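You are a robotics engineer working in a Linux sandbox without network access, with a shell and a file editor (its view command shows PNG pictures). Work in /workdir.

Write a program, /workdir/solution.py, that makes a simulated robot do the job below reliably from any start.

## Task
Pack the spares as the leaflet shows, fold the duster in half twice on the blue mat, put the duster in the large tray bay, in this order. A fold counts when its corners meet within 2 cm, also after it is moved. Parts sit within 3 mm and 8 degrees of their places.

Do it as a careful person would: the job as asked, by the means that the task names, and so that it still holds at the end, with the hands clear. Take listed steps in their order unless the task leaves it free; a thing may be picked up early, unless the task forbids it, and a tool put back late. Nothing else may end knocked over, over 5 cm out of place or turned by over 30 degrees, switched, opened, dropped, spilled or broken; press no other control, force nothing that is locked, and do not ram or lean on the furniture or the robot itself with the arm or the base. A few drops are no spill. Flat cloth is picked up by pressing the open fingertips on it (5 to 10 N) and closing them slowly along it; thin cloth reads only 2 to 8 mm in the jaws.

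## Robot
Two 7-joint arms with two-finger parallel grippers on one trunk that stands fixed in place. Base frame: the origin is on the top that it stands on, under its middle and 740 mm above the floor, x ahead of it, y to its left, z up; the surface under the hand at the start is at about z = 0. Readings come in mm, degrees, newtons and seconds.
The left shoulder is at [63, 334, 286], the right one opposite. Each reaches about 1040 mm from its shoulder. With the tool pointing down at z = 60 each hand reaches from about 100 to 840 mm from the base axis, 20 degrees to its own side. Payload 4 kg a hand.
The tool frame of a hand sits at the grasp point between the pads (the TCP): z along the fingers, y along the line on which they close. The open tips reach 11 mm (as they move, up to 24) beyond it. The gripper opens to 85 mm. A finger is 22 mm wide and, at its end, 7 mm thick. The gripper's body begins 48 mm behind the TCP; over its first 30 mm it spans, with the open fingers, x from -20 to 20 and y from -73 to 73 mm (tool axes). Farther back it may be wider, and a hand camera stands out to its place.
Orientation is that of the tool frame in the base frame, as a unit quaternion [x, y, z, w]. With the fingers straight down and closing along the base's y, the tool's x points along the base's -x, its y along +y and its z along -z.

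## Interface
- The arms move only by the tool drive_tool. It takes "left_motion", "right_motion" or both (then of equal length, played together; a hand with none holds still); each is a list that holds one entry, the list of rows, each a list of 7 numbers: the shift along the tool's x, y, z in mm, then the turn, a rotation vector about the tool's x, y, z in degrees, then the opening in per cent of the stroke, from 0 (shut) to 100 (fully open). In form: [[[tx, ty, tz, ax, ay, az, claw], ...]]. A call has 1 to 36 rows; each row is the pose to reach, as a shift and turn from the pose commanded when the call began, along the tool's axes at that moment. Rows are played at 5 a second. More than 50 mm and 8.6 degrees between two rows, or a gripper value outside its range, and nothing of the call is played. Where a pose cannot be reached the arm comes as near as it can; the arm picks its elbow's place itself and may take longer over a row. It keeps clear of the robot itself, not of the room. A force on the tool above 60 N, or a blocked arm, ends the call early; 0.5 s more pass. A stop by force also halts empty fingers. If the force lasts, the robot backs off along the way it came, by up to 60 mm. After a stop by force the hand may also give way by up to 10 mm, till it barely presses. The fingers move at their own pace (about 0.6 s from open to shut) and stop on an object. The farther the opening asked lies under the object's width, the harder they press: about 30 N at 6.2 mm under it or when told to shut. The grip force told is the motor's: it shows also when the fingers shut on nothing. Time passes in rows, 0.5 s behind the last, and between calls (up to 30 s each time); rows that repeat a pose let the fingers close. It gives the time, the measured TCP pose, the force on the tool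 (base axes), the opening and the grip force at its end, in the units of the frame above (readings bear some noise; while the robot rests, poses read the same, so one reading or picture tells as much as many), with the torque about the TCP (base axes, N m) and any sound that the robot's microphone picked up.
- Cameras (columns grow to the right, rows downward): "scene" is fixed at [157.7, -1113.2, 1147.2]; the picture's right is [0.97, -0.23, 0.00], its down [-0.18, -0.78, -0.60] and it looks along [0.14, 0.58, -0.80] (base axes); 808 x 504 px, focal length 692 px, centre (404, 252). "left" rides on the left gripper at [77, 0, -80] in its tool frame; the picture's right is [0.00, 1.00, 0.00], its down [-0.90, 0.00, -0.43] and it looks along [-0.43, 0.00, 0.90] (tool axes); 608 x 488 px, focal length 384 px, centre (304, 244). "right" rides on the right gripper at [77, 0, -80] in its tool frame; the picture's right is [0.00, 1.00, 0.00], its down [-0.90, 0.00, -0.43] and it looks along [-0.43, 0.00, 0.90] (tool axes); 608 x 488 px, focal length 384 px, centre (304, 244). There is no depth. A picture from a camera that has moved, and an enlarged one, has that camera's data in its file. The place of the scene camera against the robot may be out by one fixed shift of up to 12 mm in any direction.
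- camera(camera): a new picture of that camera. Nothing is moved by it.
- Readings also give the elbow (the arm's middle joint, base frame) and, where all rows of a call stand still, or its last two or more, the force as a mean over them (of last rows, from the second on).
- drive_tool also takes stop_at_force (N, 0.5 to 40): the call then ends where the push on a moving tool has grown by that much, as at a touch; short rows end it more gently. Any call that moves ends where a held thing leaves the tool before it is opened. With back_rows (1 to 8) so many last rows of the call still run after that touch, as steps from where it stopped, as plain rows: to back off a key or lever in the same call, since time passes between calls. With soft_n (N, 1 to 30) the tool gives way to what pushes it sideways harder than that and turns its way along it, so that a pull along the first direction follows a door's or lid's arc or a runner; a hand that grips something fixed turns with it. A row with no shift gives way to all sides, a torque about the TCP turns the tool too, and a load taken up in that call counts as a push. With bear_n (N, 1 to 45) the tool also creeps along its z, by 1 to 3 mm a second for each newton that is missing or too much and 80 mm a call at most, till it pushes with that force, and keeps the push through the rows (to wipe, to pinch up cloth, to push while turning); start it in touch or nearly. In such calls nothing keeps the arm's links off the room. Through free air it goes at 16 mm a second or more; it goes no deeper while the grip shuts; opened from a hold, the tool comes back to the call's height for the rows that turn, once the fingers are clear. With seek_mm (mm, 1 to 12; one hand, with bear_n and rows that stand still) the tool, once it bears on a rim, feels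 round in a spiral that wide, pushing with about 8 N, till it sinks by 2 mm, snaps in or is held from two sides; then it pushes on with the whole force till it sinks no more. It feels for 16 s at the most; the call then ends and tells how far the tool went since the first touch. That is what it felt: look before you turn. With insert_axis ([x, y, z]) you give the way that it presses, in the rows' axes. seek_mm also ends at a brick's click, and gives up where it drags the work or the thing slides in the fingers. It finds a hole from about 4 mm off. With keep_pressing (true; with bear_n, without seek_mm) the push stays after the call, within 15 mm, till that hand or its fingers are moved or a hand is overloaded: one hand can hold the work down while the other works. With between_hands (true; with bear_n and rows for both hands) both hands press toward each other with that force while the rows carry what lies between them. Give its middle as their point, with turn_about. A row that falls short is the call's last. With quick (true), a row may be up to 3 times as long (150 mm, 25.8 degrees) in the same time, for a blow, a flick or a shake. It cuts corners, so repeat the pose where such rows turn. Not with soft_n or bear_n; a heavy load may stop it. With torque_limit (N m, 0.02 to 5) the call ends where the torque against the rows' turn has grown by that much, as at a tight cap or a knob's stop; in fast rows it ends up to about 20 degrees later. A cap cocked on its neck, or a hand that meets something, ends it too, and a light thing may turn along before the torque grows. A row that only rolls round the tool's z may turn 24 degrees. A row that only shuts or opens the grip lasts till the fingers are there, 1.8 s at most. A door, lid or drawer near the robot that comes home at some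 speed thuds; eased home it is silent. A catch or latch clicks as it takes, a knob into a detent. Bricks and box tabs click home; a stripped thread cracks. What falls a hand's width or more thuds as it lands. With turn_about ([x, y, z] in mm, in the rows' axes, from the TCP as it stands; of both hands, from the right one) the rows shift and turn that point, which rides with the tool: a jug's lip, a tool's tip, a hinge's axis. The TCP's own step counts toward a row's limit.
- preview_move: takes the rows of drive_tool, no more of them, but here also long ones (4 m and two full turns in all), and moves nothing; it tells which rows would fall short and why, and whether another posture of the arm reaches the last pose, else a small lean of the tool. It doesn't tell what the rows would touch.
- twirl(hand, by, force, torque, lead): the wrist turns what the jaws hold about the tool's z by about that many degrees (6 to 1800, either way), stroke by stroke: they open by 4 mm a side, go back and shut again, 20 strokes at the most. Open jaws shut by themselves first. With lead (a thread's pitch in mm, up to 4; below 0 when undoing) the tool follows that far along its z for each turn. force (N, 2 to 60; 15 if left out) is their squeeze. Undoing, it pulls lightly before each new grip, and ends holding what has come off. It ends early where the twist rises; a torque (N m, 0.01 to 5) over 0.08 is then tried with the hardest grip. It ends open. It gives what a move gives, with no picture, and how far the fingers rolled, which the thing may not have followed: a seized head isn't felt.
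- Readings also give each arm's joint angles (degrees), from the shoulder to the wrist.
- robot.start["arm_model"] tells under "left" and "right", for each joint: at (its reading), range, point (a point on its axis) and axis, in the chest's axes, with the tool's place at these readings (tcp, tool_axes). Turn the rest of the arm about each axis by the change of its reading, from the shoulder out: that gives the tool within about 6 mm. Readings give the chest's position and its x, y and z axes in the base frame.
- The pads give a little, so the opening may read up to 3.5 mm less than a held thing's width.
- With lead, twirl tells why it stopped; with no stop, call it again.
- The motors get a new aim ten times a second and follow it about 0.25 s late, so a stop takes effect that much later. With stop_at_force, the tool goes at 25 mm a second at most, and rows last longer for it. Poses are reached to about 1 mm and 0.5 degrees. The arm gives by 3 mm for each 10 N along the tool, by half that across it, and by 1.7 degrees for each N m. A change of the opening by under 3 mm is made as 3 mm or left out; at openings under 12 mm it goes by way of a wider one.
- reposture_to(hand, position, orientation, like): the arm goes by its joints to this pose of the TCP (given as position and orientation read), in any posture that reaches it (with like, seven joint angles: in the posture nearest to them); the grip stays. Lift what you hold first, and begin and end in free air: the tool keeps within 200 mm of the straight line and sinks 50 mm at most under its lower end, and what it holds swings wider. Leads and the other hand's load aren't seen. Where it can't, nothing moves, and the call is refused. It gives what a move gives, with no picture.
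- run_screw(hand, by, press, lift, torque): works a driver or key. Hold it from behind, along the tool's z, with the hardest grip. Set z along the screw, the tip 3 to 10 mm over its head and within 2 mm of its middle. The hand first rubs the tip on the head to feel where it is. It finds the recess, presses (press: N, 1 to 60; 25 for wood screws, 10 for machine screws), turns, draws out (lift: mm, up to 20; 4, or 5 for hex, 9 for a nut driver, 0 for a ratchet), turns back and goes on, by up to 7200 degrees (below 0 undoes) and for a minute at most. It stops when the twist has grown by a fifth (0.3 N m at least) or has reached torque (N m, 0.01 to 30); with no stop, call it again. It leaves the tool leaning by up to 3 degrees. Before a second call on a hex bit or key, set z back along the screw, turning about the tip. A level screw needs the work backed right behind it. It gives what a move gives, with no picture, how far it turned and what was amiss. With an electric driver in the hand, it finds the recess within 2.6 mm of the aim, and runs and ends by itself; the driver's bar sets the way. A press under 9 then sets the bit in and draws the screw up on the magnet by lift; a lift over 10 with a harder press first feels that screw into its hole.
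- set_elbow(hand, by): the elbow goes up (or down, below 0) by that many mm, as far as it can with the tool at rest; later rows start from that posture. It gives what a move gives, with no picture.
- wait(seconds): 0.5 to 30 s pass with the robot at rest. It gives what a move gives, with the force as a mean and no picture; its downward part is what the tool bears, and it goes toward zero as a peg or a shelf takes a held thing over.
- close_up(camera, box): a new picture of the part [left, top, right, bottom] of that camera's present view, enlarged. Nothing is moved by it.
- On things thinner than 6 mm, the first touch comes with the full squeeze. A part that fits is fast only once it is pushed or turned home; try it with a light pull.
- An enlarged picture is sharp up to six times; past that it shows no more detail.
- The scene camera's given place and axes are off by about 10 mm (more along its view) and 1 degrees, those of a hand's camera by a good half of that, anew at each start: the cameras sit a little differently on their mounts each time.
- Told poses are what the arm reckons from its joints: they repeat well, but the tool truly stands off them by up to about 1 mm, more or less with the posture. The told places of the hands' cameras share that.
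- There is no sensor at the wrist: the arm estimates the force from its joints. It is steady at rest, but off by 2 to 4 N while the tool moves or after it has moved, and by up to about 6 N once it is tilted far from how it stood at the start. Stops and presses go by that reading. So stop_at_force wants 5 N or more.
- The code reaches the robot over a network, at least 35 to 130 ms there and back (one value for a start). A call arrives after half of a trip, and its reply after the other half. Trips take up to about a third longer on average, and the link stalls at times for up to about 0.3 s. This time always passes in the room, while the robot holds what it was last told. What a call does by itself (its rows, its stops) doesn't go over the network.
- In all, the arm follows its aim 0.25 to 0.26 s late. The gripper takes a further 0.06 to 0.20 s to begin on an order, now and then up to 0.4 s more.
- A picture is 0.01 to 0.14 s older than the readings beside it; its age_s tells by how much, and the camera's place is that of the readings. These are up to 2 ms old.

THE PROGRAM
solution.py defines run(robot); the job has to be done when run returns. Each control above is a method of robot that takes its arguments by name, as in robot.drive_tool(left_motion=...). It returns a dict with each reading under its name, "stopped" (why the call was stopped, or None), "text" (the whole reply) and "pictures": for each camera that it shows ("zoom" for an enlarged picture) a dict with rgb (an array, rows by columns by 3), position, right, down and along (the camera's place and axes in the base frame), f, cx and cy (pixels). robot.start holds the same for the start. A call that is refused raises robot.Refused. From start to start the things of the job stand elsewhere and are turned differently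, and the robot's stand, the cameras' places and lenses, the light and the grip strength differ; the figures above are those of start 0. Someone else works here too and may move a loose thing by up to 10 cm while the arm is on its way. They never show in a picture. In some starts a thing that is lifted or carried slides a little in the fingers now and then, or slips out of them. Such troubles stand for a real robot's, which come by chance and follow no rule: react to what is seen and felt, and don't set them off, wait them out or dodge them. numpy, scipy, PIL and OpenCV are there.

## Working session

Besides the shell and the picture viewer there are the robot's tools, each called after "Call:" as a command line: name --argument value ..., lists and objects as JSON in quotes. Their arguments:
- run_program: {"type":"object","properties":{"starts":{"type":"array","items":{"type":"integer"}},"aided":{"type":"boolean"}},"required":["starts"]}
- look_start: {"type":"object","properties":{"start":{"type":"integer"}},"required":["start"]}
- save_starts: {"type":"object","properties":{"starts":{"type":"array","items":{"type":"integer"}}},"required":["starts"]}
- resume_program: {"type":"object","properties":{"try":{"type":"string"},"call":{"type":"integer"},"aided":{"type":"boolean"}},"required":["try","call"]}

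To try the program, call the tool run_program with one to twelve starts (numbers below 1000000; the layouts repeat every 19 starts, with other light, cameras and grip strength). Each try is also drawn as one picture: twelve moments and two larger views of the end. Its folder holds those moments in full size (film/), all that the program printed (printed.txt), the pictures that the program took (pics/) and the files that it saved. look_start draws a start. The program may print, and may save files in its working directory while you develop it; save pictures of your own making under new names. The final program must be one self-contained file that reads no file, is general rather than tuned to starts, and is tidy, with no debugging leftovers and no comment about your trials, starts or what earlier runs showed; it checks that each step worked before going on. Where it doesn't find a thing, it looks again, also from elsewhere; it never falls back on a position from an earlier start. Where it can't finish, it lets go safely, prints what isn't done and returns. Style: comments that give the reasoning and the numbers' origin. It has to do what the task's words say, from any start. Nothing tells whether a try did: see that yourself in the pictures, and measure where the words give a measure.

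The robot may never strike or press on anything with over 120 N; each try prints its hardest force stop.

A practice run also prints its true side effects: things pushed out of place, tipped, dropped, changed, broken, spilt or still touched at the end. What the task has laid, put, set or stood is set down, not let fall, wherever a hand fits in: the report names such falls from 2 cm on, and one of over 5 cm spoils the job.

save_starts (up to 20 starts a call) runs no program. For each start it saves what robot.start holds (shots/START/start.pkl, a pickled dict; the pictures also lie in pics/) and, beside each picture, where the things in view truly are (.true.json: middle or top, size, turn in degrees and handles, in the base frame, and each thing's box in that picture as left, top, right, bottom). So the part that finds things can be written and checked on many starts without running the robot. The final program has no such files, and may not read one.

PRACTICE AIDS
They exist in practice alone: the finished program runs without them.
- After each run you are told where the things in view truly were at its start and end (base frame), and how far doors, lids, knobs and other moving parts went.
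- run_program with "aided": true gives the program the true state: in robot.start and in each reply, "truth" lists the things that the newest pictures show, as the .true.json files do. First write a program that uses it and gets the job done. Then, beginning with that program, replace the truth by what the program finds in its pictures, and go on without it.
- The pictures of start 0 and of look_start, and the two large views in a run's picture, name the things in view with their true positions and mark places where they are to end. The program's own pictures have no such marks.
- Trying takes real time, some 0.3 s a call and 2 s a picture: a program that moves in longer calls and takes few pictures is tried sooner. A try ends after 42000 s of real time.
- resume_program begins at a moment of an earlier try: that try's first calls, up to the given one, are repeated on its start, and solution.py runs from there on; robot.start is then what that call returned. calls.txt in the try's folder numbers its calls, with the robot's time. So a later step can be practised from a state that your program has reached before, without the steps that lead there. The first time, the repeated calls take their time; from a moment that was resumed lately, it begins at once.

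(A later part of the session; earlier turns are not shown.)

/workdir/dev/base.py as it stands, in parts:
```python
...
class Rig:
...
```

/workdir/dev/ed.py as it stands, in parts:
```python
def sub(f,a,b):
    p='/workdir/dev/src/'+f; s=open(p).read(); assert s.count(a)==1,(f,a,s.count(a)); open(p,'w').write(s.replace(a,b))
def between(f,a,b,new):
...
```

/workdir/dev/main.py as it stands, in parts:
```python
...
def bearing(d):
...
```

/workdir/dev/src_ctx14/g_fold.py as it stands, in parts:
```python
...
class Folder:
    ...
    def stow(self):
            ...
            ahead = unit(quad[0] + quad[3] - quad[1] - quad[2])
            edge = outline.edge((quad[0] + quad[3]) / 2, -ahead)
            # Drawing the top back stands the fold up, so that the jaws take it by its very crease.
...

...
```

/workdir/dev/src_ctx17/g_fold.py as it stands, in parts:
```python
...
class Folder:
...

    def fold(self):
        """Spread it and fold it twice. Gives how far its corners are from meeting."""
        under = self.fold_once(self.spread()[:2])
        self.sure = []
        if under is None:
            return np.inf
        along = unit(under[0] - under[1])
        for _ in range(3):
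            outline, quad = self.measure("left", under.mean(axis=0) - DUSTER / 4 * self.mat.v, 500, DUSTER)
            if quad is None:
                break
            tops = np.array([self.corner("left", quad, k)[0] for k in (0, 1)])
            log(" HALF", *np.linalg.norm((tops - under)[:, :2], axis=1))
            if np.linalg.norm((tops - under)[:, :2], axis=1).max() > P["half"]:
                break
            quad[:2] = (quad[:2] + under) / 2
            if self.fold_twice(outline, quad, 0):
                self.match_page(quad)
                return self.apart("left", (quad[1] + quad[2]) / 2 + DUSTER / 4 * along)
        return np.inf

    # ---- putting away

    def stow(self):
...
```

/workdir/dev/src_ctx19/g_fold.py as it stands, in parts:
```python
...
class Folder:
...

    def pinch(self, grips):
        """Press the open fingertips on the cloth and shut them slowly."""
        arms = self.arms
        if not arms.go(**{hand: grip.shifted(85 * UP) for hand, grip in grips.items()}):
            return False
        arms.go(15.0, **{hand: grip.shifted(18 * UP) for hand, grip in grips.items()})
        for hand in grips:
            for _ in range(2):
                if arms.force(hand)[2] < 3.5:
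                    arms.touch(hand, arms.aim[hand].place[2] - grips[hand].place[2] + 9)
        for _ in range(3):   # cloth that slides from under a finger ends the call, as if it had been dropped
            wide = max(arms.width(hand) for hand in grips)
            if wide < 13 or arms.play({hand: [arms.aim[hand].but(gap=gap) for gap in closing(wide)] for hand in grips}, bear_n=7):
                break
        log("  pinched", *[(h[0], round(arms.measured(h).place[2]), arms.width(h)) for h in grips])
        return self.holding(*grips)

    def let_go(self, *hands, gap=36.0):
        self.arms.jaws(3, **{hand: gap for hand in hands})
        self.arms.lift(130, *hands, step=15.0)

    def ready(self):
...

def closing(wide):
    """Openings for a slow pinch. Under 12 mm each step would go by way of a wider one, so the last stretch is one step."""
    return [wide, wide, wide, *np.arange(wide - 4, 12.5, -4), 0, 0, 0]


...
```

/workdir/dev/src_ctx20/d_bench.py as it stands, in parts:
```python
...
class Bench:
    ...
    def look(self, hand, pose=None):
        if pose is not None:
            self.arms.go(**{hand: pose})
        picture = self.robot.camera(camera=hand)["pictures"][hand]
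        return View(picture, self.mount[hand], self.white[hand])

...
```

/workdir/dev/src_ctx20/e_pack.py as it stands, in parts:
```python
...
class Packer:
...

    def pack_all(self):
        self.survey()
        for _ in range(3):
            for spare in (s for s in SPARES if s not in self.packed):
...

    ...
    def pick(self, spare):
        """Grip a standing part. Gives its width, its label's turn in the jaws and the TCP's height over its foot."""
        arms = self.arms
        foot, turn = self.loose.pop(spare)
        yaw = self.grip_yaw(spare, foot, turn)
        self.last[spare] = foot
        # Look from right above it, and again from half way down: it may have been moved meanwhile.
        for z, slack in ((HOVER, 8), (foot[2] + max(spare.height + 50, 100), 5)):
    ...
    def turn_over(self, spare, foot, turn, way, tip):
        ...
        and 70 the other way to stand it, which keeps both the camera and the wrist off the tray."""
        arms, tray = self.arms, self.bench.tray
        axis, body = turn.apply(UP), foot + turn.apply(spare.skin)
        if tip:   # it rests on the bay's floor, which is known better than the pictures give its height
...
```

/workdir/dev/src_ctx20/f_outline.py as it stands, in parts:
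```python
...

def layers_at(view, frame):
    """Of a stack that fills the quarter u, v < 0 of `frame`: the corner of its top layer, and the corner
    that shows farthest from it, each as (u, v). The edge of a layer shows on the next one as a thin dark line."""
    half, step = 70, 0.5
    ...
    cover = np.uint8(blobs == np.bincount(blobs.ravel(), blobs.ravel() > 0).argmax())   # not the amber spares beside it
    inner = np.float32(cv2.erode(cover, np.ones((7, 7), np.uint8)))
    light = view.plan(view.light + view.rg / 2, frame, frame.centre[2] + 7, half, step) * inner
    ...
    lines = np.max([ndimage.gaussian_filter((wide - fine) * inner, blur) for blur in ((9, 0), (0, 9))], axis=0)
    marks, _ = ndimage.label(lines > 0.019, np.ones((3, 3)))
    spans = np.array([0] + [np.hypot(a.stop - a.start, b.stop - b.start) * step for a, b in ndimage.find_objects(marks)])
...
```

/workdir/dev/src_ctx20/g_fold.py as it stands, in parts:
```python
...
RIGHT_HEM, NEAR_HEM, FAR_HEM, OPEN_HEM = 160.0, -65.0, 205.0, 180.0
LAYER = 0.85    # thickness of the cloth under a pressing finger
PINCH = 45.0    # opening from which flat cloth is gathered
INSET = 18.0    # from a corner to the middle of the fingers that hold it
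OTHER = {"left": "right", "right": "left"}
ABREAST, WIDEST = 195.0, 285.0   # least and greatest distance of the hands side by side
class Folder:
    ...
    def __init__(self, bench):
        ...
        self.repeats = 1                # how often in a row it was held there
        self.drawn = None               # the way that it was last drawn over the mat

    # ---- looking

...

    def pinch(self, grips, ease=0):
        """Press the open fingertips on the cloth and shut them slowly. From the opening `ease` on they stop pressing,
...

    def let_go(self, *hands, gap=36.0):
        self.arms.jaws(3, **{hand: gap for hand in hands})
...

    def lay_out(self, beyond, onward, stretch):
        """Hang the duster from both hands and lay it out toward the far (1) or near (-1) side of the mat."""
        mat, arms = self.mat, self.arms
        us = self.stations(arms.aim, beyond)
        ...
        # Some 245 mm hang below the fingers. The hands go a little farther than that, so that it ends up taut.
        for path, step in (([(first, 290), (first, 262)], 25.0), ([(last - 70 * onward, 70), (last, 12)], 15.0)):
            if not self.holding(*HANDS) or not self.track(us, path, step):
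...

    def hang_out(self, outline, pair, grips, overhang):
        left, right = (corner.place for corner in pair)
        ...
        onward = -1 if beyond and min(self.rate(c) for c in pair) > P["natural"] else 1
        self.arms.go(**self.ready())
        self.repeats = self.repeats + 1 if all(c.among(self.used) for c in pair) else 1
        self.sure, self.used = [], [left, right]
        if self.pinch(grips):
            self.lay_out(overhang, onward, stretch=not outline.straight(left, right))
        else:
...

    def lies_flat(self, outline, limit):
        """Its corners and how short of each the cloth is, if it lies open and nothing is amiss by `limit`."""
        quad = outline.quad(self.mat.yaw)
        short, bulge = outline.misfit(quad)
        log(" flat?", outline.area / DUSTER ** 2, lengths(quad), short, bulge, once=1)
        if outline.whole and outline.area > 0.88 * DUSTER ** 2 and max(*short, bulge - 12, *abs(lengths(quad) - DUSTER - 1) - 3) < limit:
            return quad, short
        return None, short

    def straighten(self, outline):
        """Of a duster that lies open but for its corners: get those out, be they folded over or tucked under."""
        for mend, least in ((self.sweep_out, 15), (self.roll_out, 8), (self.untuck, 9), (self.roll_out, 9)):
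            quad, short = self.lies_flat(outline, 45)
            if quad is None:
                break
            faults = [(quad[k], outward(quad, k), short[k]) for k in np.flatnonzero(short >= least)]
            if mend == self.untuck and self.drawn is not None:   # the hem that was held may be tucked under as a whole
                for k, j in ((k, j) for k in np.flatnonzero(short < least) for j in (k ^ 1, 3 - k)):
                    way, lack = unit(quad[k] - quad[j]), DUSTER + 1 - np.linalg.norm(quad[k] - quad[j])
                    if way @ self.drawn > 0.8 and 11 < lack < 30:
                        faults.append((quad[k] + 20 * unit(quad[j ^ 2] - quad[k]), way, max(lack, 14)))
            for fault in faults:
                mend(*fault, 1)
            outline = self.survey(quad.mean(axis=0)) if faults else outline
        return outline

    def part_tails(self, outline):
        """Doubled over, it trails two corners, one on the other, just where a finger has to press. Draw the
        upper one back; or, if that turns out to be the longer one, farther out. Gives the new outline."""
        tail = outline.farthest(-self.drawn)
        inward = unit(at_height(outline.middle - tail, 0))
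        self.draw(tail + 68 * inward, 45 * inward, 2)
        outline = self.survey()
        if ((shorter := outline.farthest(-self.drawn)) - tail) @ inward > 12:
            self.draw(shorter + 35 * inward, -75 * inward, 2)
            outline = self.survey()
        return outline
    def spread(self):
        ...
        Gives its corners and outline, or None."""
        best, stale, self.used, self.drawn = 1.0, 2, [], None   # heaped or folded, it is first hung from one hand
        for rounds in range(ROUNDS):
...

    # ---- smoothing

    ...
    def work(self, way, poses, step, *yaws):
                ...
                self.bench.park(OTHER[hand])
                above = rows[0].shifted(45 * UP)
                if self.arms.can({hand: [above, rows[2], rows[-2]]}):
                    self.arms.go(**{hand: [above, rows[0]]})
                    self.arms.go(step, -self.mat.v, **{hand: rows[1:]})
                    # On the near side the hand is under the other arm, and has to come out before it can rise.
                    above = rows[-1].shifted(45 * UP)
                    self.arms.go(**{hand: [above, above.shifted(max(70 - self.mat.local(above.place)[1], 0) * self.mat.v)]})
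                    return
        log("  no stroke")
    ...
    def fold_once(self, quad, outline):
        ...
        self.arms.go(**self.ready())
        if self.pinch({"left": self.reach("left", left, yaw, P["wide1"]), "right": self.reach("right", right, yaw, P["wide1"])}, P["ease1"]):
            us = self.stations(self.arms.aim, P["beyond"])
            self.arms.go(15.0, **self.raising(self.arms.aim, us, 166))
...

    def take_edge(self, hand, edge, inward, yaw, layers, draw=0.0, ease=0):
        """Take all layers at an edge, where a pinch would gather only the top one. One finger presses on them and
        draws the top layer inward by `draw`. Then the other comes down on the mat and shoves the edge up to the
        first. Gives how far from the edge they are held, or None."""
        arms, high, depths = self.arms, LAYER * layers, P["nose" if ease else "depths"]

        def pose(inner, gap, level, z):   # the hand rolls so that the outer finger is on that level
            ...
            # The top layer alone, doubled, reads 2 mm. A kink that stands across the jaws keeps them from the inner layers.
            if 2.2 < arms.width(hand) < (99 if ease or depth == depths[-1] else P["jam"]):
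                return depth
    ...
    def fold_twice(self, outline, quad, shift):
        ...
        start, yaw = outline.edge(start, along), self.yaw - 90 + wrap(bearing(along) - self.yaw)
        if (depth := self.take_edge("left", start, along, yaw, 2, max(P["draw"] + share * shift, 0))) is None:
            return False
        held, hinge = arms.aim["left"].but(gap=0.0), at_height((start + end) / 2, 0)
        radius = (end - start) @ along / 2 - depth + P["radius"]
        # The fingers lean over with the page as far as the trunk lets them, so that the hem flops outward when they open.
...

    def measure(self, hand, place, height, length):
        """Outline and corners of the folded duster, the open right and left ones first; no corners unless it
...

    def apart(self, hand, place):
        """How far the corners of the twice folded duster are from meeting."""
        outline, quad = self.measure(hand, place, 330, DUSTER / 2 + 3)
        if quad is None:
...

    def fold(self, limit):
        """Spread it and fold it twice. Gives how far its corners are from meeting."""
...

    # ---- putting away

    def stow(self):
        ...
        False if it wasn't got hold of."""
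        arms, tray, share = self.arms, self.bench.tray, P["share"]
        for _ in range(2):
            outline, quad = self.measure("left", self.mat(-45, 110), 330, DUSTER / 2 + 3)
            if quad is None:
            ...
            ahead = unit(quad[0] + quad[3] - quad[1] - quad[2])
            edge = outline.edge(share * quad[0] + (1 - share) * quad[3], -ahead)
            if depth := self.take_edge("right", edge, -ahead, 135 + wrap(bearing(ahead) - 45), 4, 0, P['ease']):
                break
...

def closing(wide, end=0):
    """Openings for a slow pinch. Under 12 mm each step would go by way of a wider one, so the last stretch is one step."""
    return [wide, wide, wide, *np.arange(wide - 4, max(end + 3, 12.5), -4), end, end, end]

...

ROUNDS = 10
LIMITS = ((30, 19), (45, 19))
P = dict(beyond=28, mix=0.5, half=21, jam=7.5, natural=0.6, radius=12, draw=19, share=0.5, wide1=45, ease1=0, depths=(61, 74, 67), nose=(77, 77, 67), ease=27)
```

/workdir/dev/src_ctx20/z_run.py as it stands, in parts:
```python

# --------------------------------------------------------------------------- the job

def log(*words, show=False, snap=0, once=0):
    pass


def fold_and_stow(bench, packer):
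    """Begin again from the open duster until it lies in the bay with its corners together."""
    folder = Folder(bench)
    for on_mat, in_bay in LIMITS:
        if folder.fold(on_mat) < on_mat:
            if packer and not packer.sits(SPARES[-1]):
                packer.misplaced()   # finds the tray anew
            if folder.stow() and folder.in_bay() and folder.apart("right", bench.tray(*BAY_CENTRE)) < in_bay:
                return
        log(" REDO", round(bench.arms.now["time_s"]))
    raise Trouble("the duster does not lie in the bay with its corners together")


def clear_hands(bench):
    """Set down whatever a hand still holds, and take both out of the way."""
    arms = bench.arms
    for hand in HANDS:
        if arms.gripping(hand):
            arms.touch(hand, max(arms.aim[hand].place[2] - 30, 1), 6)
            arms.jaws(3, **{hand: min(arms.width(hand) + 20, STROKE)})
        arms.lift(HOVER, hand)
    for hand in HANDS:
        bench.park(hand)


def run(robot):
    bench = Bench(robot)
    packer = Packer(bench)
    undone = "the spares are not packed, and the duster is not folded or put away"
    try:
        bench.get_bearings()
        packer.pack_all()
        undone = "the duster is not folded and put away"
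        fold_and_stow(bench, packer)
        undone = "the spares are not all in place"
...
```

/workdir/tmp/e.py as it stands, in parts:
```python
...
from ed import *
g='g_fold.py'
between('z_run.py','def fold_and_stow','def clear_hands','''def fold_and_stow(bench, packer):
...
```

```bash
cd /workdir; cat dev/ed.py; cat > tmp/e1.py <<'E'
import sys; sys.path.insert(0,'dev'); from ed import *
G='g_fold.py'
def cut(f,a,b,new):
    s=open('dev/src/'+f).read(); i=s.index(a); j=s.index(b,i); open('dev/src/'+f,'w').write(s[:i]+new+s[j:])
sub('d_bench.py','''        if pose is not None:
            self.arms.go(**{hand: pose})
''','''        arms = self.arms
        if pose is not None and not arms.go(**{hand: pose}) and np.linalg.norm(arms.aim[hand].place - pose.place) > 80:
            self.park(hand)   # the robot itself was in the way
            arms.go(**{hand: pose})
''')
sub('f_outline.py','''

def layers_at(''','''
    def curled(self, corner, short):
        """Whether a corner that is `short` of its place is curled up. Its hem then shows as a line some 7 per cent
        darker than the cloth round it, where one that is tucked under leaves only soft shades of 3 per cent."""
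        view, frame = self.view, Frame(corner, 0)
        cover = np.uint8(view.plan(view.colour("orange"), frame, corner[2], 70, 1.0) > 0.5)
        inner = cv2.erode(cover, cv2.getStructuringElement(cv2.MORPH_ELLIPSE, (7, 7)))
        dark = darkness(view.plan(view.light + view.rg, frame, corner[2], 70, 1.0), inner, 3.5, 0.8)
        return np.sort(dark[np.hypot(*np.mgrid[-70:71, -70:71]) < 2 * short + 10])[-8:].mean() > 0.047


def darkness(light, mask, wide, fine):
    """Within the mask: how much darker each place, blurred by `fine`, is than its surroundings, blurred by `wide`."""
    mask = np.float32(mask)
    wide, fine = (cv2.GaussianBlur(light * mask, (0, 0), s) / (cv2.GaussianBlur(mask, (0, 0), s) + 1e-6) for s in (wide, fine))
    return (wide - fine) * mask


def layers_at(''')
cut('f_outline.py','    inner = np.float32(cv2.erode(cover, np.ones((7, 7)','    marks, _ =','''    inner = cv2.erode(cover, np.ones((7, 7), np.uint8))
    dark = darkness(view.plan(view.light + view.rg / 2, frame, frame.centre[2] + 7, half, step), inner, 5, 1)
    # Averaged along either hem, the line has no gaps where the layers touch, and the grain is down to 0.005.
    lines = np.max([ndimage.gaussian_filter(dark, blur) for blur in ((9, 0), (0, 9))], axis=0)
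''')
cut(G,'    def pinch(self','    def let_go','''    def pinch(self, grips):
        """Press the open fingertips on the cloth and shut them slowly. The force that the arm
        reckons may be some newtons off, so a hand that stays empty tries again with more."""
        arms, empty = self.arms, list(grips)
        if not arms.go(**{hand: grip.shifted(85 * UP) for hand, grip in grips.items()}):
            return False
        for force in (7, 10):
            arms.go(15.0, **{hand: [arms.aim[hand].but(place=grips[hand].place + 18 * UP), grips[hand].shifted(18 * UP)] for hand in empty})
            for hand in 2 * empty:
                if arms.force(hand)[2] < force / 2:
                    arms.touch(hand, arms.aim[hand].place[2] - grips[hand].place[2] + 9)
            for _ in range(3):   # cloth that slides from under a finger ends the call, as if it had been dropped
                wide = max(map(arms.width, empty))
                if wide < 13 or arms.play({hand: [arms.aim[hand].but(gap=gap) for gap in closing(wide)] for hand in empty}, bear_n=force):
                    break
            log("  pinched", *[(h[0], round(arms.measured(h).place[2]), arms.width(h)) for h in grips])
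            if not (empty := [hand for hand in grips if not self.holding(hand)]):
                return True
        return False

''')
cut(G,'    def lay_out(self','        mat, arms = self.mat','''    def lay_out(self, beyond, onward, stretch=False, flap=0.0):
        """Hang the duster from both hands and lay it out toward the far (1) or near (-1) side of the mat.
        It is held `beyond` mm from its right side, and `flap` mm farther in than at its hem."""
''')
sub(G,'''(([(first, 290), (first, 262)], 25.0), ([(last - 70 * onward, 70), (last, 12)], 15.0)):''',
 '''(([(first, 290), (first, 262 - flap)], 25.0), ([(last - (70 + flap) * onward, 70), (last - flap * onward, 12)], 15.0)):''')
cut(G,'    def hang_out(self','        self.arms.go(**self.ready())','''    def hang_out(self, outline, turn_over, pair, grips, overhang):
        """Take it at two places and lay it out anew."""
        left, right = (corner.place for corner in pair)
        # It leaves the jaws cleanly only if it trails on the side where it lay when they took it. That matters
        # when these are surely its corners; if not, it is laid outward, where its next ones are best reached.
        onward = -1 if np.cross(right - left, outline.middle - left)[2] > 0 else 1
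        onward = -onward if turn_over else onward if min(map(self.rate, pair)) > 0.6 else 1
        log("  flip" if turn_over else "  same", onward)
''')
cut(G,'    def lies_flat(self','    def part_tails','''    def lies_flat(self, outline, limit):
        """Its corners, if it lies open and nothing is amiss by `limit`."""
        quad = outline.quad(self.mat.yaw)
        short, bulge = outline.misfit(quad)
        log(" flat?", outline.area / DUSTER ** 2, lengths(quad), short, bulge, once=1)
        amiss = max(*short, bulge - 12, *abs(lengths(quad) - DUSTER - 1) - 3)
        return quad if outline.whole and outline.area > 0.88 * DUSTER ** 2 and amiss < limit else None

    def tucked(self, outline):
        """Whether it lies open, with a corner tucked well under."""
        quad = self.lies_flat(outline, 45)
        return quad is not None and any(short > TUCK and not outline.curled(c, short) for c, short in zip(quad, outline.misfit(quad)[0]))

    def straighten(self, outline):
        """Of a duster that lies open but for its corners: get those out. Each mend has the shortfalls that it suits,
        for corners that are curled up and for others: working outward would only roll a tuck farther under."""
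        for mend, curled, other in ((self.sweep_out, (15, 45), (0, 0)), (self.roll_out, (8, 45), (8, TUCK)),
                                    (self.untuck, (0, 0), (9, 21)), (self.roll_out, (9, 45), (9, TUCK))):
            if (quad := self.lies_flat(outline, 45)) is None:
                break
            faults = []
            for k, short in enumerate(outline.misfit(quad)[0]):
                least, most = curled if outline.curled(quad[k], short) else other
                if least <= short < most:
                    faults.append((quad[k], outward(quad, k), short))
                elif mend == self.untuck and short < 9 and self.drawn is not None:   # the hem that was held may be tucked under as a whole
                    for j in (k ^ 1, 3 - k):
                        way, lack = unit(quad[k] - quad[j]), DUSTER + 1 - np.linalg.norm(quad[k] - quad[j])
                        if way @ self.drawn > 0.8 and 11 < lack < 30:
                            faults.append((quad[k] + 20 * unit(quad[j ^ 2] - quad[k]), way, max(lack, 14)))
            for fault in faults:
                mend(*fault, 1)
            outline = self.survey(quad.mean(axis=0)) if faults else outline
        return outline

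''')
cut(G,'        best, stale, self.used, self.drawn =','    # ---- smoothing','''        best, stale = 0.7, 2   # heaped or folded, it is first hung from one hand
        for rounds in range(12):
            outline = self.straighten(self.survey())
            # Each new grip creases it too, so a fault that stays is put up with in the end.
            if (quad := self.lies_flat(outline, min(8 + 0.7 * rounds + 3 * self.unfolded, 14))) is not None:
                return quad, outline
            open_part = outline.area / DUSTER ** 2
            if self.drawn is not None:   # what trails farthest lies farthest from the hands, and of a square that is a corner
                outline = self.part_tails(outline) if 0.33 < open_part < 0.6 else outline
                self.sure, self.drawn = self.sure + [outline.farthest(-self.drawn)], None
            best, stale = (open_part, 0) if open_part > best + 0.08 else (best, stale + 1)
            if stale < (5 if best > 0.8 and open_part > 0.55 else 2) and (plan := self.best_pair(outline)) is not None:
                self.hang_out(outline, self.tucked(outline), *plan)
            else:
                self.drag_out(outline)
                best, stale = 0.0, 0
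        return None

''')
sub(G,'''                above = rows[0].shifted(45 * UP)
                if self.arms.can({hand: [above, rows[2], rows[-2]]}):''','''                # On the near side the hand is under the other arm, and has to come out before it can rise.
                above, after = rows[0].shifted(45 * UP), rows[-1].shifted(45 * UP)
                out = after.shifted(max(70 - self.mat.local(after.place)[1], 0) * self.mat.v)
                if self.arms.can({hand: [above, rows[2], rows[-2], after, out]}):''')
cut(G,'''                    # On the near side the hand is under the other arm, and has to come out before it can rise.
                    above = rows[-1]''','                    return\n','''                    self.arms.go(**{hand: [after, out]})
''')
sub(G,'''OTHER = {''','''TUCK = 15.0     # from this shortfall on, a corner that is tucked under is not got out by patting
OTHER = {''')
sub(G,'''        self.drawn = None               # the way that it was last drawn over the mat
''','''        self.drawn = None               # the way that it was last drawn over the mat
        self.unfolded = False           # whether it has just been opened from a fold
''')
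sub(G,'''self.reach("left", left, yaw, P["wide1"]), "right": self.reach("right", right, yaw, P["wide1"])}, P["ease1"]):''','''self.reach("left", left, yaw, PINCH), "right": self.reach("right", right, yaw, PINCH)}):''')
sub(G,'P["beyond"]','28')
sub(G,'''    def take_edge(self, hand, edge, inward, yaw, layers, draw=0.0, ease=0):''','''    def unfold(self, quad, tops):
        """Open the half-folded duster again: pinch the top layer alone, with both fingers inside its corners `tops`."""
        hem = Frame((quad[0] + quad[1]) / 2, bearing(quad[0] - quad[1]))
        grips = {hand: self.reach(hand, hem(u, np.clip(hem.local(top)[1], -35, 0) - 32, CLOTH_TOP + 2), 135 + wrap(hem.yaw + 45), PINCH)
                 for hand, u, top in zip(("right", "left"), (100, -100), tops)}
        if all(self.strain(*grip) < np.inf for grip in grips.items()):
            log(" unfold")
            self.arms.go(**self.ready())
            self.unfolded = self.pinch(grips)
            if self.unfolded:
                self.lay_out(35, 1, flap=20)
            else:
                self.let_go(*HANDS)

    def take_edge(self, hand, edge, inward, yaw, layers, depths, draw=0.0, ease=0):''')
sub(G,'''        first. Gives how far from the edge they are held, or None."""
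        arms, high, depths = self.arms, LAYER * layers, P["nose" if ease else "depths"]
''','''        first. From the opening `ease` on they stop pressing, so that a thick arch is not crushed into pleats.
        Gives at which of the `depths` from the edge they are held, or None."""
        arms, high = self.arms, LAYER * layers
''')
sub(G,'P["jam"]','7.5')
sub(G,'''yaw, 2, max(P["draw"] + share * shift, 0))) is None:''','''yaw, 2, (61, 74, 67), max(19 + share * shift, 0))) is None:''')
sub(G,'''- depth + P["radius"]''','''- depth + 15   # the arch that is held takes that much with it''')
sub(G,'P["share"]','0.5'); sub(G,"4, 0, P['ease']):","4, (77, 77, 67), ease=27):")
sub(G,'''        arms, tray, share = self.arms, self.bench.tray, 0.5
''','''        arms, tray = self.arms, self.bench.tray
''')
sub(G,'outline.edge(share * quad[0] + (1 - share) * quad[3], -ahead)','outline.edge((quad[0] + quad[3]) / 2, -ahead)')
cut(G,'    def fold(self, limit):','    # ---- putting away','''    def fold(self):
        """Spread it and fold it twice. Gives how far its corners are from meeting."""
        if (flat := self.spread()) is None:
            return np.inf
        self.fold_once(*flat)
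        self.sure, self.used, self.drawn, self.unfolded = [], [], None, False
        for _ in range(3):
            outline, quad = self.measure("left", self.mat(30, 95), 500, DUSTER + 6, 35)
            if quad is None:
                break
            tops, others = map(np.array, zip(*(self.corner("left", quad, k) for k in (0, 1))))
            along = unit(quad[0] - quad[1])
            log(" HALF", *np.linalg.norm(tops - others, axis=1), (tops - others).sum(axis=0) @ along)
            if np.linalg.norm(tops - others, axis=1).max() > MEET or abs(lengths(quad) - (DUSTER + 6, FOLDED) * 2).max() > 18:
                self.unfold(quad, tops)
                break
            if self.fold_twice(outline, quad, (tops - others).sum(axis=0) @ along):   # the bottom layer shows at one end only
                if (short := (self.corner("left", quad, 1)[0] - quad[1]) @ along) > 32:   # its hem still lies curled back
                    self.sweep_out(0.9 * quad[1] + 0.1 * quad[2], -along, short / 2, 4)
                return self.apart("left", (quad[1] + quad[2]) / 2 + DUSTER / 4 * along)
        return np.inf

''')
cut(G,'    def measure(self','    def apart','''    def measure(self, hand, place, height=330, length=FOLDED, slack=(18, 18, 30, 30)):
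        """Outline and corners of the folded duster, the open right and left ones first; no corners unless it is
        half its width by this length. Away from the open corner there is more slack, as a pleat does no harm there."""
        self.bench.park(OTHER[hand])
        outline = self.view_of(hand, place, height)
        if not outline.area:
            return outline, None
        quad = outline.quad(self.mat.yaw)
        log(" measure", lengths(quad), *outline.misfit(quad), outline.whole, snap=1)
        return outline, quad if np.all(abs(lengths(quad) - (length, FOLDED) * 2) < slack) else None

''')
sub(G,'self.measure(hand, place, 330, DUSTER / 2 + 3)','self.measure(hand, place)')
sub(G,'self.measure("left", self.mat(-45, 110), 330, DUSTER / 2 + 3)','self.measure("left", self.mat(-45, 110))')
sub(G,'''LAYER = 0.85''','''FOLDED = DUSTER / 2 + 3   # width across a fold: its two halves never lie quite flush
MEET = 20.0     # how near to each other the corners of a fold have to be
LAYER = 0.85''')
sub(G,'''def closing(wide, end=0):''','''def closing(wide):''')
sub(G,'''max(end + 3, 12.5), -4), end, end, end]''','''12.5, -4), 0, 0, 0]''')
s=open('dev/src/'+G).read(); open('dev/src/'+G,'w').write(s[:s.index('\n\nROUNDS = 10')])
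sub('e_pack.py','''    def pack_all(self):
        self.survey()
''','''    def pack_all(self):
        """Pack what isn't packed yet, until a look at each part shows it in its holder."""
''')
open('dev/src/z_run.py','w').write('''

# --------------------------------------------------------------------------- the job

PATIENCE = 7200.0   # seconds after which the duster is not begun again


def log(*words, show=False, snap=0, once=0):
    pass


def fold_and_stow(bench, packer):
    """Begin again from the open duster until it lies in the bay with its corners together. How the layers
    come to lie can't be corrected once they are stacked, since a finger on the top one drags others along."""
    folder, mishaps = Folder(bench), 0
    while bench.arms.now["time_s"] < PATIENCE and mishaps < 4:
        try:
            # The pictures give the corners' distance to about 2 mm. On the mat the fold has the benefit
            # of that doubt, since it is judged once more in the bay, where it has not.
            if folder.fold() < MEET + 2:
                packer.pack_all()   # also finds the tray anew
                if folder.stow() and folder.in_bay() and folder.apart("right", bench.tray(*BAY_CENTRE)) < MEET - 2:
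                    return
            print("The duster is not folded neatly enough: beginning again.")
        except (Trouble, bench.robot.Refused, cv2.error, ValueError) as trouble:   # the last two: an outline too odd to be fitted
            print(f"Beginning again: {trouble}.")
            mishaps += 1
            clear_hands(bench)
        log(" REDO", round(bench.arms.now["time_s"]))
    raise Trouble("it does not lie in the bay with its corners together")


def clear_hands(bench):
    """Set down whatever a hand still holds, and take both out of the way."""
    arms = bench.arms
    for hand in HANDS:
        if arms.gripping(hand):
            arms.touch(hand, max(arms.aim[hand].place[2] - 30, 1), 6)
            arms.jaws(3, **{hand: min(arms.width(hand) + 20, STROKE)})
        arms.lift(HOVER, hand)
    for hand in HANDS:
        bench.park(hand)


def run(robot):
    bench = Bench(robot)
    packer = Packer(bench)
    undone = "the spares are not packed, and the duster is not folded or put away"
    try:
        bench.get_bearings()
        packer.survey()
        packer.pack_all()
        undone = "the duster is not folded and put away"
        fold_and_stow(bench, packer)
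        undone = "the spares are not all in place"
        if wrong := packer.misplaced():
            raise Trouble(f"the {wrong[0].name} has left its holder")
        print("Done: the spares are packed, and the folded duster lies in the bay.")
    except (Trouble, robot.Refused) as trouble:
        print(f"Not done: {undone} ({trouble}).")
    clear_hands(bench)
''')
E
python3 tmp/e1.py && bash dev/build.sh && python3 -c "
import sys; sys.path.insert(0,'dev'); import main"; grep -n 'P\[' dev/main.py; cat dev/cl.py | head -40; grep -h "packed\|MISPLACED" runs/191_*/log.txt | head; for d in runs/191_start5[89] runs/191_start6[02-7]; do n=$(grep -m1 MISPLACED $d/log.txt | sed 's/\[\([0-9]*\)\].*/\1/'); grep "^$n " $d/calls.txt | cut -c1-60; done
```

```text
def sub(f,a,b):
    p='/workdir/dev/src/'+f; s=open(p).read(); assert s.count(a)==1,(f,a,s.count(a)); open(p,'w').write(s.replace(a,b))
def between(f,a,b,new):
    p='/workdir/dev/src/'+f; s=open(p).read(); i=s.index(a); j=s.index(b,i); open(p,'w').write(s[:i]+new+s[j:])
650:        if abs(np.subtract(arms.now[hand + "_joint angles"], ELBOW_UP[hand])).max() > 35:
651:            arms.reposture(hand, pose, ELBOW_UP[hand])
1829:                arms.play({hand: [pose(depth - P["mix"] * (ease - max(gap, 8)), gap, 0, z) for gap, z in easing(ease)]})
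"""dev: tiles of every duster outline with truth, choices"""
import sys; sys.path.insert(0,'/workdir/dev')
import dv, pickle, numpy as np, cv2; from dv import main
from main import *
from PIL import Image
TILES=[]; DATA=[]; TRUTH=[None]; MAT=[None]
def px(p):
    u,v=MAT[0].local(p).T; return np.stack([(290-v)*.5,(250-u)*.5],-1).round().astype(int)
def tile(view):
    m=MAT[0]; u,v=np.meshgrid(250-np.arange(230)*2.,290-np.arange(210)*2.,indexing='ij')
    if m.local(view.place)[0]>260: u=u+220; v=v-120
    q=view.project(m(u,v,5)).astype(np.float32)
    return np.ascontiguousarray(np.clip(cv2.remap(view.rgb,q[...,0],q[...,1],cv2.INTER_LINEAR),0,255).astype(np.uint8))
def save():
    if TILES: Image.fromarray(np.hstack(TILES)).save('tiles.png')
    pickle.dump(DATA,open('looks.pkl','wb'))
_look=Bench.look
def look(s,hand,pose=None):
    if pose is not None: s.arms.go(**{hand:pose})
    r=s.robot.camera(camera=hand); TRUTH[0]=next((t for t in r.get('truth',[]) if t['name']=='duster'),None)
    return View(r['pictures'][hand],s.mount[hand],s.white[hand])
Bench.look=look
def spread_of(C): return max(np.linalg.norm(a-b) for a in C for b in C)
_view_of=Folder.view_of
_view_tail=Folder.view_tail
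def view_of(s,hand=None,place=None,height=None):
    o=_view_of(s,hand,place,height) if hand else _view_tail(s); MAT[0]=s.mat; t=tile(o.view); T=TRUTH[0]; C=None
    if T and 'own_corners' in T:
        C=np.array(T['own_corners']); main.log(' truth',' '.join(','.join(str(int(round(x))) for x in c) for c in np.c_[s.mat.local(C),C[:,2]]),f'|{spread_of(C):.0f}',T['lies_open'])
        for p in px(C+(s.mat.u*-220+s.mat.v*120)*(s.mat.local(o.view.place)[0]>260)): cv2.circle(t,tuple(map(int,p)),2,(0,255,0),-1)
    cv2.putText(t,f"{dv.start_no()}:{dv.CALLS[0]} {o.area/729:.0f}%",(2,11),0,.4,(255,255,255),1,cv2.LINE_AA)
    TILES.append(t); DATA.append((dv.CALLS[0],C,T and T.get('lies_open'),list(s.sure),list(s.used))); save()
    return o
Folder.view_of=view_of; Folder.view_tail=view_of
_pinch=Folder.pinch
def pinch(s,grips,*a,**k):
    if TILES:
        for h,g in grips.items():
            c=g.place+g.turn.apply(22*UP); d=heading(g.yaw+90)*g.gap/2
            cv2.line(TILES[-1],*[tuple(map(int,px(c+k*d))) for k in(1,-1)],(0,255,255) if h=='left' else (255,0,255),1)
[327]  MISPLACED []
[222]  MISPLACED []
[266]  MISPLACED []
[509]  MISPLACED []
[222]  MISPLACED []
[213]  MISPLACED []
[312]  MISPLACED []
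[601]  MISPLACED []
[284]  MISPLACED []
[215]  MISPLACED []
327 409.4 s camera
222 288.7 s camera
266 343.2 s camera
222 299.0 s camera
213 271.2 s camera
312 395.9 s camera
284 361.1 s camera
215 256.6 s camera
217 259.9 s camera
```

```bash
cd /workdir; cat > tmp/e2.py <<'E'
import sys; sys.path.insert(0,'dev'); from ed import *
G='g_fold.py'
sub(G,'P["mix"] * (ease - max(gap, 8))','(ease - max(gap, 8)) / 2')
sub(G,'''        self.unfolded = False           # whether it has just been opened from a fold
''','')
sub(G,' + 3 * self.unfolded','')
sub(G,'''            self.unfolded = self.pinch(grips)
            if self.unfolded:
''','''            if self.pinch(grips):
''')
sub(G,'self.sure, self.used, self.drawn, self.unfolded = [], [], None, False','self.sure, self.used, self.drawn = [], [], None')
E
python3 tmp/e2.py; cat > dev/harness.py <<'E'


# --------------------------------------------------------------------------- practice log
import pickle
_S = dict(calls=0, bench=None, truth=None, order=None, last="")
np.set_printoptions(precision=1, suppress=True, linewidth=170)


def _corners(ordered=True):
    t, b = _S["truth"], _S["bench"]
    if not t or "own_corners" not in t or b.mat is None:
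        return ""
    C = np.array(t["own_corners"])
    C = C[_S["order"]] if ordered and _S["order"] else C
    return " ".join(",".join(str(int(round(x))) for x in c) for c in np.c_[b.mat.local(C), C[:, 2]]) + f" |{max(np.linalg.norm(p - q) for p in C for q in C):.0f}"


def log(*w, show=False, snap=0, once=0):
    b = _S["bench"]
    if snap:
        if _S["truth"] and w[0].strip() in ("taken", "turned", "gate", "landed", "opened"):
            b.robot.camera(camera="scene")
        w = (*w, _corners())
    s = " ".join(f"{x:.2f}".rstrip("0").rstrip(".") if isinstance(x, (float, np.floating)) else str(x) for x in w)
    if once and s == _S["last"]:
        return
    _S["last"] = s
    with open("log.txt", "a") as f:
        f.write(f"[{_S['calls']}] {s}\n")
    if b and b.tray is not None:
        pickle.dump(dict(mount=b.mount, white=b.white, tray=(b.tray.centre, b.tray.yaw), mat=b.mat and (b.mat.centre, b.mat.yaw)), open("bench.pkl", "wb"))


class _Counted:
    def __init__(s, r):
        s._r = r

    def __getattr__(s, k):
        a = getattr(s._r, k)
        if not callable(a) or k == "Refused":
            return a

        def f(**y):
            _S["calls"] += 1
            r = a(**y)
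            if k == "camera":
                _S["truth"] = next((t for t in r.get("truth", []) if t["name"] == "duster"), _S["truth"])
            if k == "preview_move" and "fall short" in r["text"]:
                log("  ?? cannot", r["text"][r["text"].index("fall short"):][:160].replace("\n", " "))
            if "left_joint angles" in r:
                with open("joints.txt", "a") as fj:
                    fj.write(f"{_S['calls']} " + " | ".join(" ".join(f"{x:.0f}" for x in r[h + "_position"]) + " : " + " ".join(f"{x:.0f}" for x in r[h + "_joint angles"]) for h in HANDS) + "\n")
            if k == "drive_tool":
                note = [r["stopped"][:150]] if r["stopped"] and "as was asked" not in r["stopped"] else []
                note += [f"{h} F {np.array(r[h + '_contact_force'])}" for h in HANDS if np.linalg.norm(r[h + "_contact_force"]) > 14]
                if note:
                    log("  !!", *note)
            return r
        return f


_init, _view_of, _fold_once = Bench.__init__, Folder.view_of, Folder.fold_once


def _new_init(s, robot):
    _init(s, _Counted(robot))
    _S["bench"] = s


def _new_view_of(s, *a):
    o = _view_of(s, *a)
    log(" truth", _corners(False))
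    return o


def _new_fold_once(s, quad, *a):
    if _S["truth"] and "own_corners" in _S["truth"]:
        _S["order"] = [int(np.linalg.norm(np.array(_S["truth"]["own_corners"]) - quad[k], axis=1).argmin()) for k in (3, 0, 1, 2)]
    log(" FLAT", round(s.arms.now["time_s"]), _corners())
    return _fold_once(s, quad, *a)


Bench.__init__, Folder.view_of, Folder.fold_once = _new_init, _new_view_of, _new_fold_once
E
cat > dev/mk.sh <<'E'
#!/bin/bash
# mk.sh patience : solution.py = program + practice log
cd /workdir; bash dev/build.sh; cat dev/main.py dev/harness.py > solution.py; echo "PATIENCE = $1" >> solution.py; python3 -c "import solution"
E
bash dev/mk.sh 1600; sed -n '/def spread/,/smoothing/p' dev/src/g_fold.py
cat > tmp/t1.py <<'E'
import sys; sys.path.insert(0,'/workdir/dev')
from replay import *
L=pickle.load(open('/workdir/tmp/crops.pkl','rb')); import collections; c=collections.Counter(); Rs={}
for r in L:
    if r['s0']>15 and r['hist']=='':
        R=Rs.get(r['run']) or Rs.setdefault(r['run'],Run(r['run'])); o=Outline.__new__(Outline); o.view=R.view(r['n'])
        lab='up' if r['z0']>=14 else 'pulled' if r['d0']<r['s0']+4 else 'tuck'
        c[lab,bool(o.curled(r['q'][r['k']],r['s0']))]+=1
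print(c)
E
python3 tmp/t1.py
```

```text
    def spread(self):
        """Lay the duster out again and again, each time by its best corners, until it lies flat.
        Gives its corners and outline, or None."""
        best, stale = 0.7, 2   # heaped or folded, it is first hung from one hand
        for rounds in range(12):
            outline = self.straighten(self.survey())
            # Each new grip creases it too, so a fault that stays is put up with in the end.
            if (quad := self.lies_flat(outline, min(8 + 0.7 * rounds, 14))) is not None:
                return quad, outline
            open_part = outline.area / DUSTER ** 2
            if self.drawn is not None:   # what trails farthest lies farthest from the hands, and of a square that is a corner
                outline = self.part_tails(outline) if 0.33 < open_part < 0.6 else outline
                self.sure, self.drawn = self.sure + [outline.farthest(-self.drawn)], None
            best, stale = (open_part, 0) if open_part > best + 0.08 else (best, stale + 1)
            if stale < (5 if best > 0.8 and open_part > 0.55 else 2) and (plan := self.best_pair(outline)) is not None:
                self.hang_out(outline, self.tucked(outline), *plan)
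            else:
                self.drag_out(outline)
                best, stale = 0.0, 0
        return None

    # ---- smoothing
Counter({('tuck', False): 39, ('up', True): 29, ('pulled', False): 14, ('tuck', True): 11, ('up', False): 4, ('pulled', True): 3})
```

```bash
cd /workdir; cat > tmp/t1.py <<'E'
import sys; sys.path.insert(0,'/workdir/dev')
from replay import *
L=pickle.load(open('/workdir/tmp/crops.pkl','rb')); import collections; c=collections.defaultdict(list); Rs={}
for r in L:
    if r['s0']>15 and r['hist']=='':
        R=Rs.get(r['run']) or Rs.setdefault(r['run'],Run(r['run'])); view=R.view(r['n']); o=Outline(view,5); corner=r['q'][r['k']]; short=r['s0']
        lab='up' if r['z0']>=14 else 'pulled' if r['d0']<r['s0']+4 else 'tuck'
        frame=Frame(corner,0); cover = np.uint8(view.plan(view.colour("orange"), frame, corner[2], 70, 1.0) > 0.5)
        inner = cv2.erode(cover, cv2.getStructuringElement(cv2.MORPH_ELLIPSE, (7, 7))); f=[]
        for w,fi in((3.5,.8),(2.2,.8)):
            dark = darkness(view.plan(view.light + view.rg, frame, corner[2], 70, 1.0), inner, w, fi)
            f.append(np.sort(dark[np.hypot(*np.mgrid[-70:71, -70:71]) < 2 * short + 10])[-8:].mean()*1000)
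        ang=min([k.angle for k in o.corners() if np.linalg.norm(k.place-corner)<short+10],default=135)
        c[lab].append((*f,ang,short))
for k,v in c.items():
    v=np.array(v); print(k)
    for j in range(3): print('  ',np.sort(v[:,j]).round().astype(int).tolist())
E
python3 tmp/t1.py
```

```text
up
   [27, 34, 41, 43, 50, 52, 52, 54, 54, 55, 57, 61, 64, 65, 66, 70, 70, 71, 71, 74, 74, 76, 77, 81, 84, 91, 91, 96, 100, 108, 111, 118, 122]
   [15, 19, 23, 26, 26, 28, 29, 30, 30, 30, 31, 34, 35, 36, 37, 37, 38, 38, 38, 41, 42, 45, 46, 47, 49, 51, 52, 53, 55, 62, 62, 70, 73]
   [84, 92, 93, 107, 110, 111, 114, 117, 123, 124, 124, 125, 125, 126, 127, 127, 127, 127, 128, 128, 128, 129, 129, 130, 130, 133, 134, 135, 135, 135, 135, 135, 135]
tuck
   [6, 14, 16, 17, 19, 20, 21, 22, 23, 24, 24, 27, 27, 27, 27, 28, 28, 28, 29, 29, 30, 31, 31, 32, 32, 34, 35, 35, 35, 35, 36, 36, 37, 37, 39, 39, 39, 45, 45, 49, 49, 49, 49, 50, 50, 53, 63, 88, 95, 101]
   [5, 9, 10, 12, 13, 13, 13, 14, 15, 16, 16, 16, 17, 17, 17, 17, 17, 17, 17, 17, 18, 18, 19, 19, 19, 19, 20, 20, 20, 20, 21, 21, 21, 21, 22, 22, 24, 25, 25, 26, 27, 27, 27, 27, 28, 29, 34, 49, 51, 58]
   [99, 100, 100, 103, 103, 114, 115, 116, 119, 120, 121, 122, 125, 128, 128, 128, 130, 132, 132, 132, 133, 134, 134, 135, 135, 135, 135, 135, 135, 135, 135, 135, 135, 135, 135, 135, 135, 135, 135, 135, 135, 135, 135, 135, 135, 135, 135, 135, 135, 135]
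pulled
   [11, 12, 17, 18, 19, 22, 22, 25, 27, 29, 30, 32, 42, 45, 49, 51, 87]
   [7, 8, 10, 11, 13, 14, 14, 14, 16, 17, 18, 20, 23, 23, 24, 24, 55]
   [93, 96, 98, 101, 101, 102, 104, 105, 111, 115, 118, 123, 127, 127, 128, 135, 135]
```

```bash
cd /workdir; cat > tmp/e3.py <<'E'
import sys; sys.path.insert(0,'dev'); from ed import *
sub('f_outline.py','''.mean() > 0.047
''','''.mean() > 0.05

    def tucked(self, quad):
        """Whether one of these corners is tucked well under: it is blunt, and no hem shows on it."""
        tips = [corner.place for corner in self.corners() if corner.angle < 110]
        return any(short > TUCK and not self.curled(corner, short) and all(np.linalg.norm(tip - corner) > short + 10 for tip in tips)
                   for corner, short in zip(quad, self.misfit(quad)[0]))
''')
between('g_fold.py','    def tucked(self','    def straighten','')
sub('g_fold.py','''                self.hang_out(outline, self.tucked(outline), *plan)''','''                quad = self.lies_flat(outline, 45)   # turned over, a tuck becomes a curl, which a finger can reach
                self.hang_out(outline, quad is not None and outline.tucked(quad), *plan)''')
sub('g_fold.py','''TUCK = 15.0     # from this shortfall on, a corner that is tucked under is not got out by patting
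''','')
sub('f_outline.py','''shape

''','''shape

TUCK = 15.0   # from this shortfall on, a corner that is tucked under is not got out by patting


''')
E
python3 tmp/e3.py; bash dev/mk.sh 1600
python3 - <<'E'
import ast,builtins,sys
sys.path.insert(0,'/workdir'); import solution
t=ast.parse(open('/workdir/dev/main.py').read())
stores={n.id for n in ast.walk(t) if isinstance(n,ast.Name) and isinstance(n.ctx,ast.Store)}|{a.arg for n in ast.walk(t) if isinstance(n,ast.arguments) for a in n.args+n.kwonlyargs+[x for x in(n.vararg,n.kwarg) if x]}|{n.name for n in ast.walk(t) if isinstance(n,ast.FunctionDef)}
print({n.id for n in ast.walk(t) if isinstance(n,ast.Name)}-stores-set(dir(solution))-set(dir(builtins)))
defs={n.name for n in ast.walk(t) if isinstance(n,ast.FunctionDef)}
used={n.attr for n in ast.walk(t) if isinstance(n,ast.Attribute)}|{n.id for n in ast.walk(t) if isinstance(n,ast.Name) and isinstance(n.ctx,ast.Load)}
print('unused',defs-used,[k for k in dir(solution) if k.isupper() and k not in used])
for f in [n for n in ast.walk(t) if isinstance(n,ast.FunctionDef)]:
    st={n.id for n in ast.walk(f) if isinstance(n,ast.Name) and isinstance(n.ctx,ast.Store)}|{a.arg for a in f.args.args}; ld={n.id for n in ast.walk(f) if isinstance(n,ast.Name) and isinstance(n.ctx,ast.Load)}
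    if st-ld-{'_','self'}: print(f.name,st-ld-{'_','self'})
E
grep -n "lies_flat\|lay_out(\|take_edge(\|self.measure(\|self.pinch(" dev/main.py
```

```text
{'trouble'}
unused {'__call__', '__init__'} ['OPEN_HEM', '_S']
1512:    def lay_out(self, beyond, onward, stretch=False, flap=0.0):
1557:        if self.pinch(grips):
1558:            self.lay_out(overhang, onward, stretch=not outline.straight(left, right))
1580:                if not (self.pinch({hand: grip}) and self.trail(hand, 270 if in_tray else 400)):
1606:        if not self.pinch({"right": grip}):
1609:        self.lay_out(INSET, 1, stretch=True)
1616:    def lies_flat(self, outline, limit):
1629:            if (quad := self.lies_flat(outline, 45)) is None:
1665:            if (quad := self.lies_flat(outline, min(8 + 0.7 * rounds, 14))) is not None:
1673:                quad = self.lies_flat(outline, 45)   # turned over, a tuck becomes a curl, which a finger can reach
1781:        if self.pinch({"left": self.reach("left", left, yaw, PINCH), "right": self.reach("right", right, yaw, PINCH)}):
1798:            if self.pinch(grips):
1799:                self.lay_out(35, 1, flap=20)
1803:    def take_edge(self, hand, edge, inward, yaw, layers, depths, draw=0.0, ease=0):
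1851:        if (depth := self.take_edge("left", start, along, yaw, 2, (61, 74, 67), max(19 + share * shift, 0))) is None:
1885:        outline, quad = self.measure(hand, place)
1904:            outline, quad = self.measure("left", self.mat(30, 95), 500, DUSTER + 6, 35)
1926:            outline, quad = self.measure("left", self.mat(-45, 110))
1931:            if depth := self.take_edge("right", edge, -ahead, 135 + wrap(bearing(ahead) - 45), 4, (77, 77, 67), ease=27):
```

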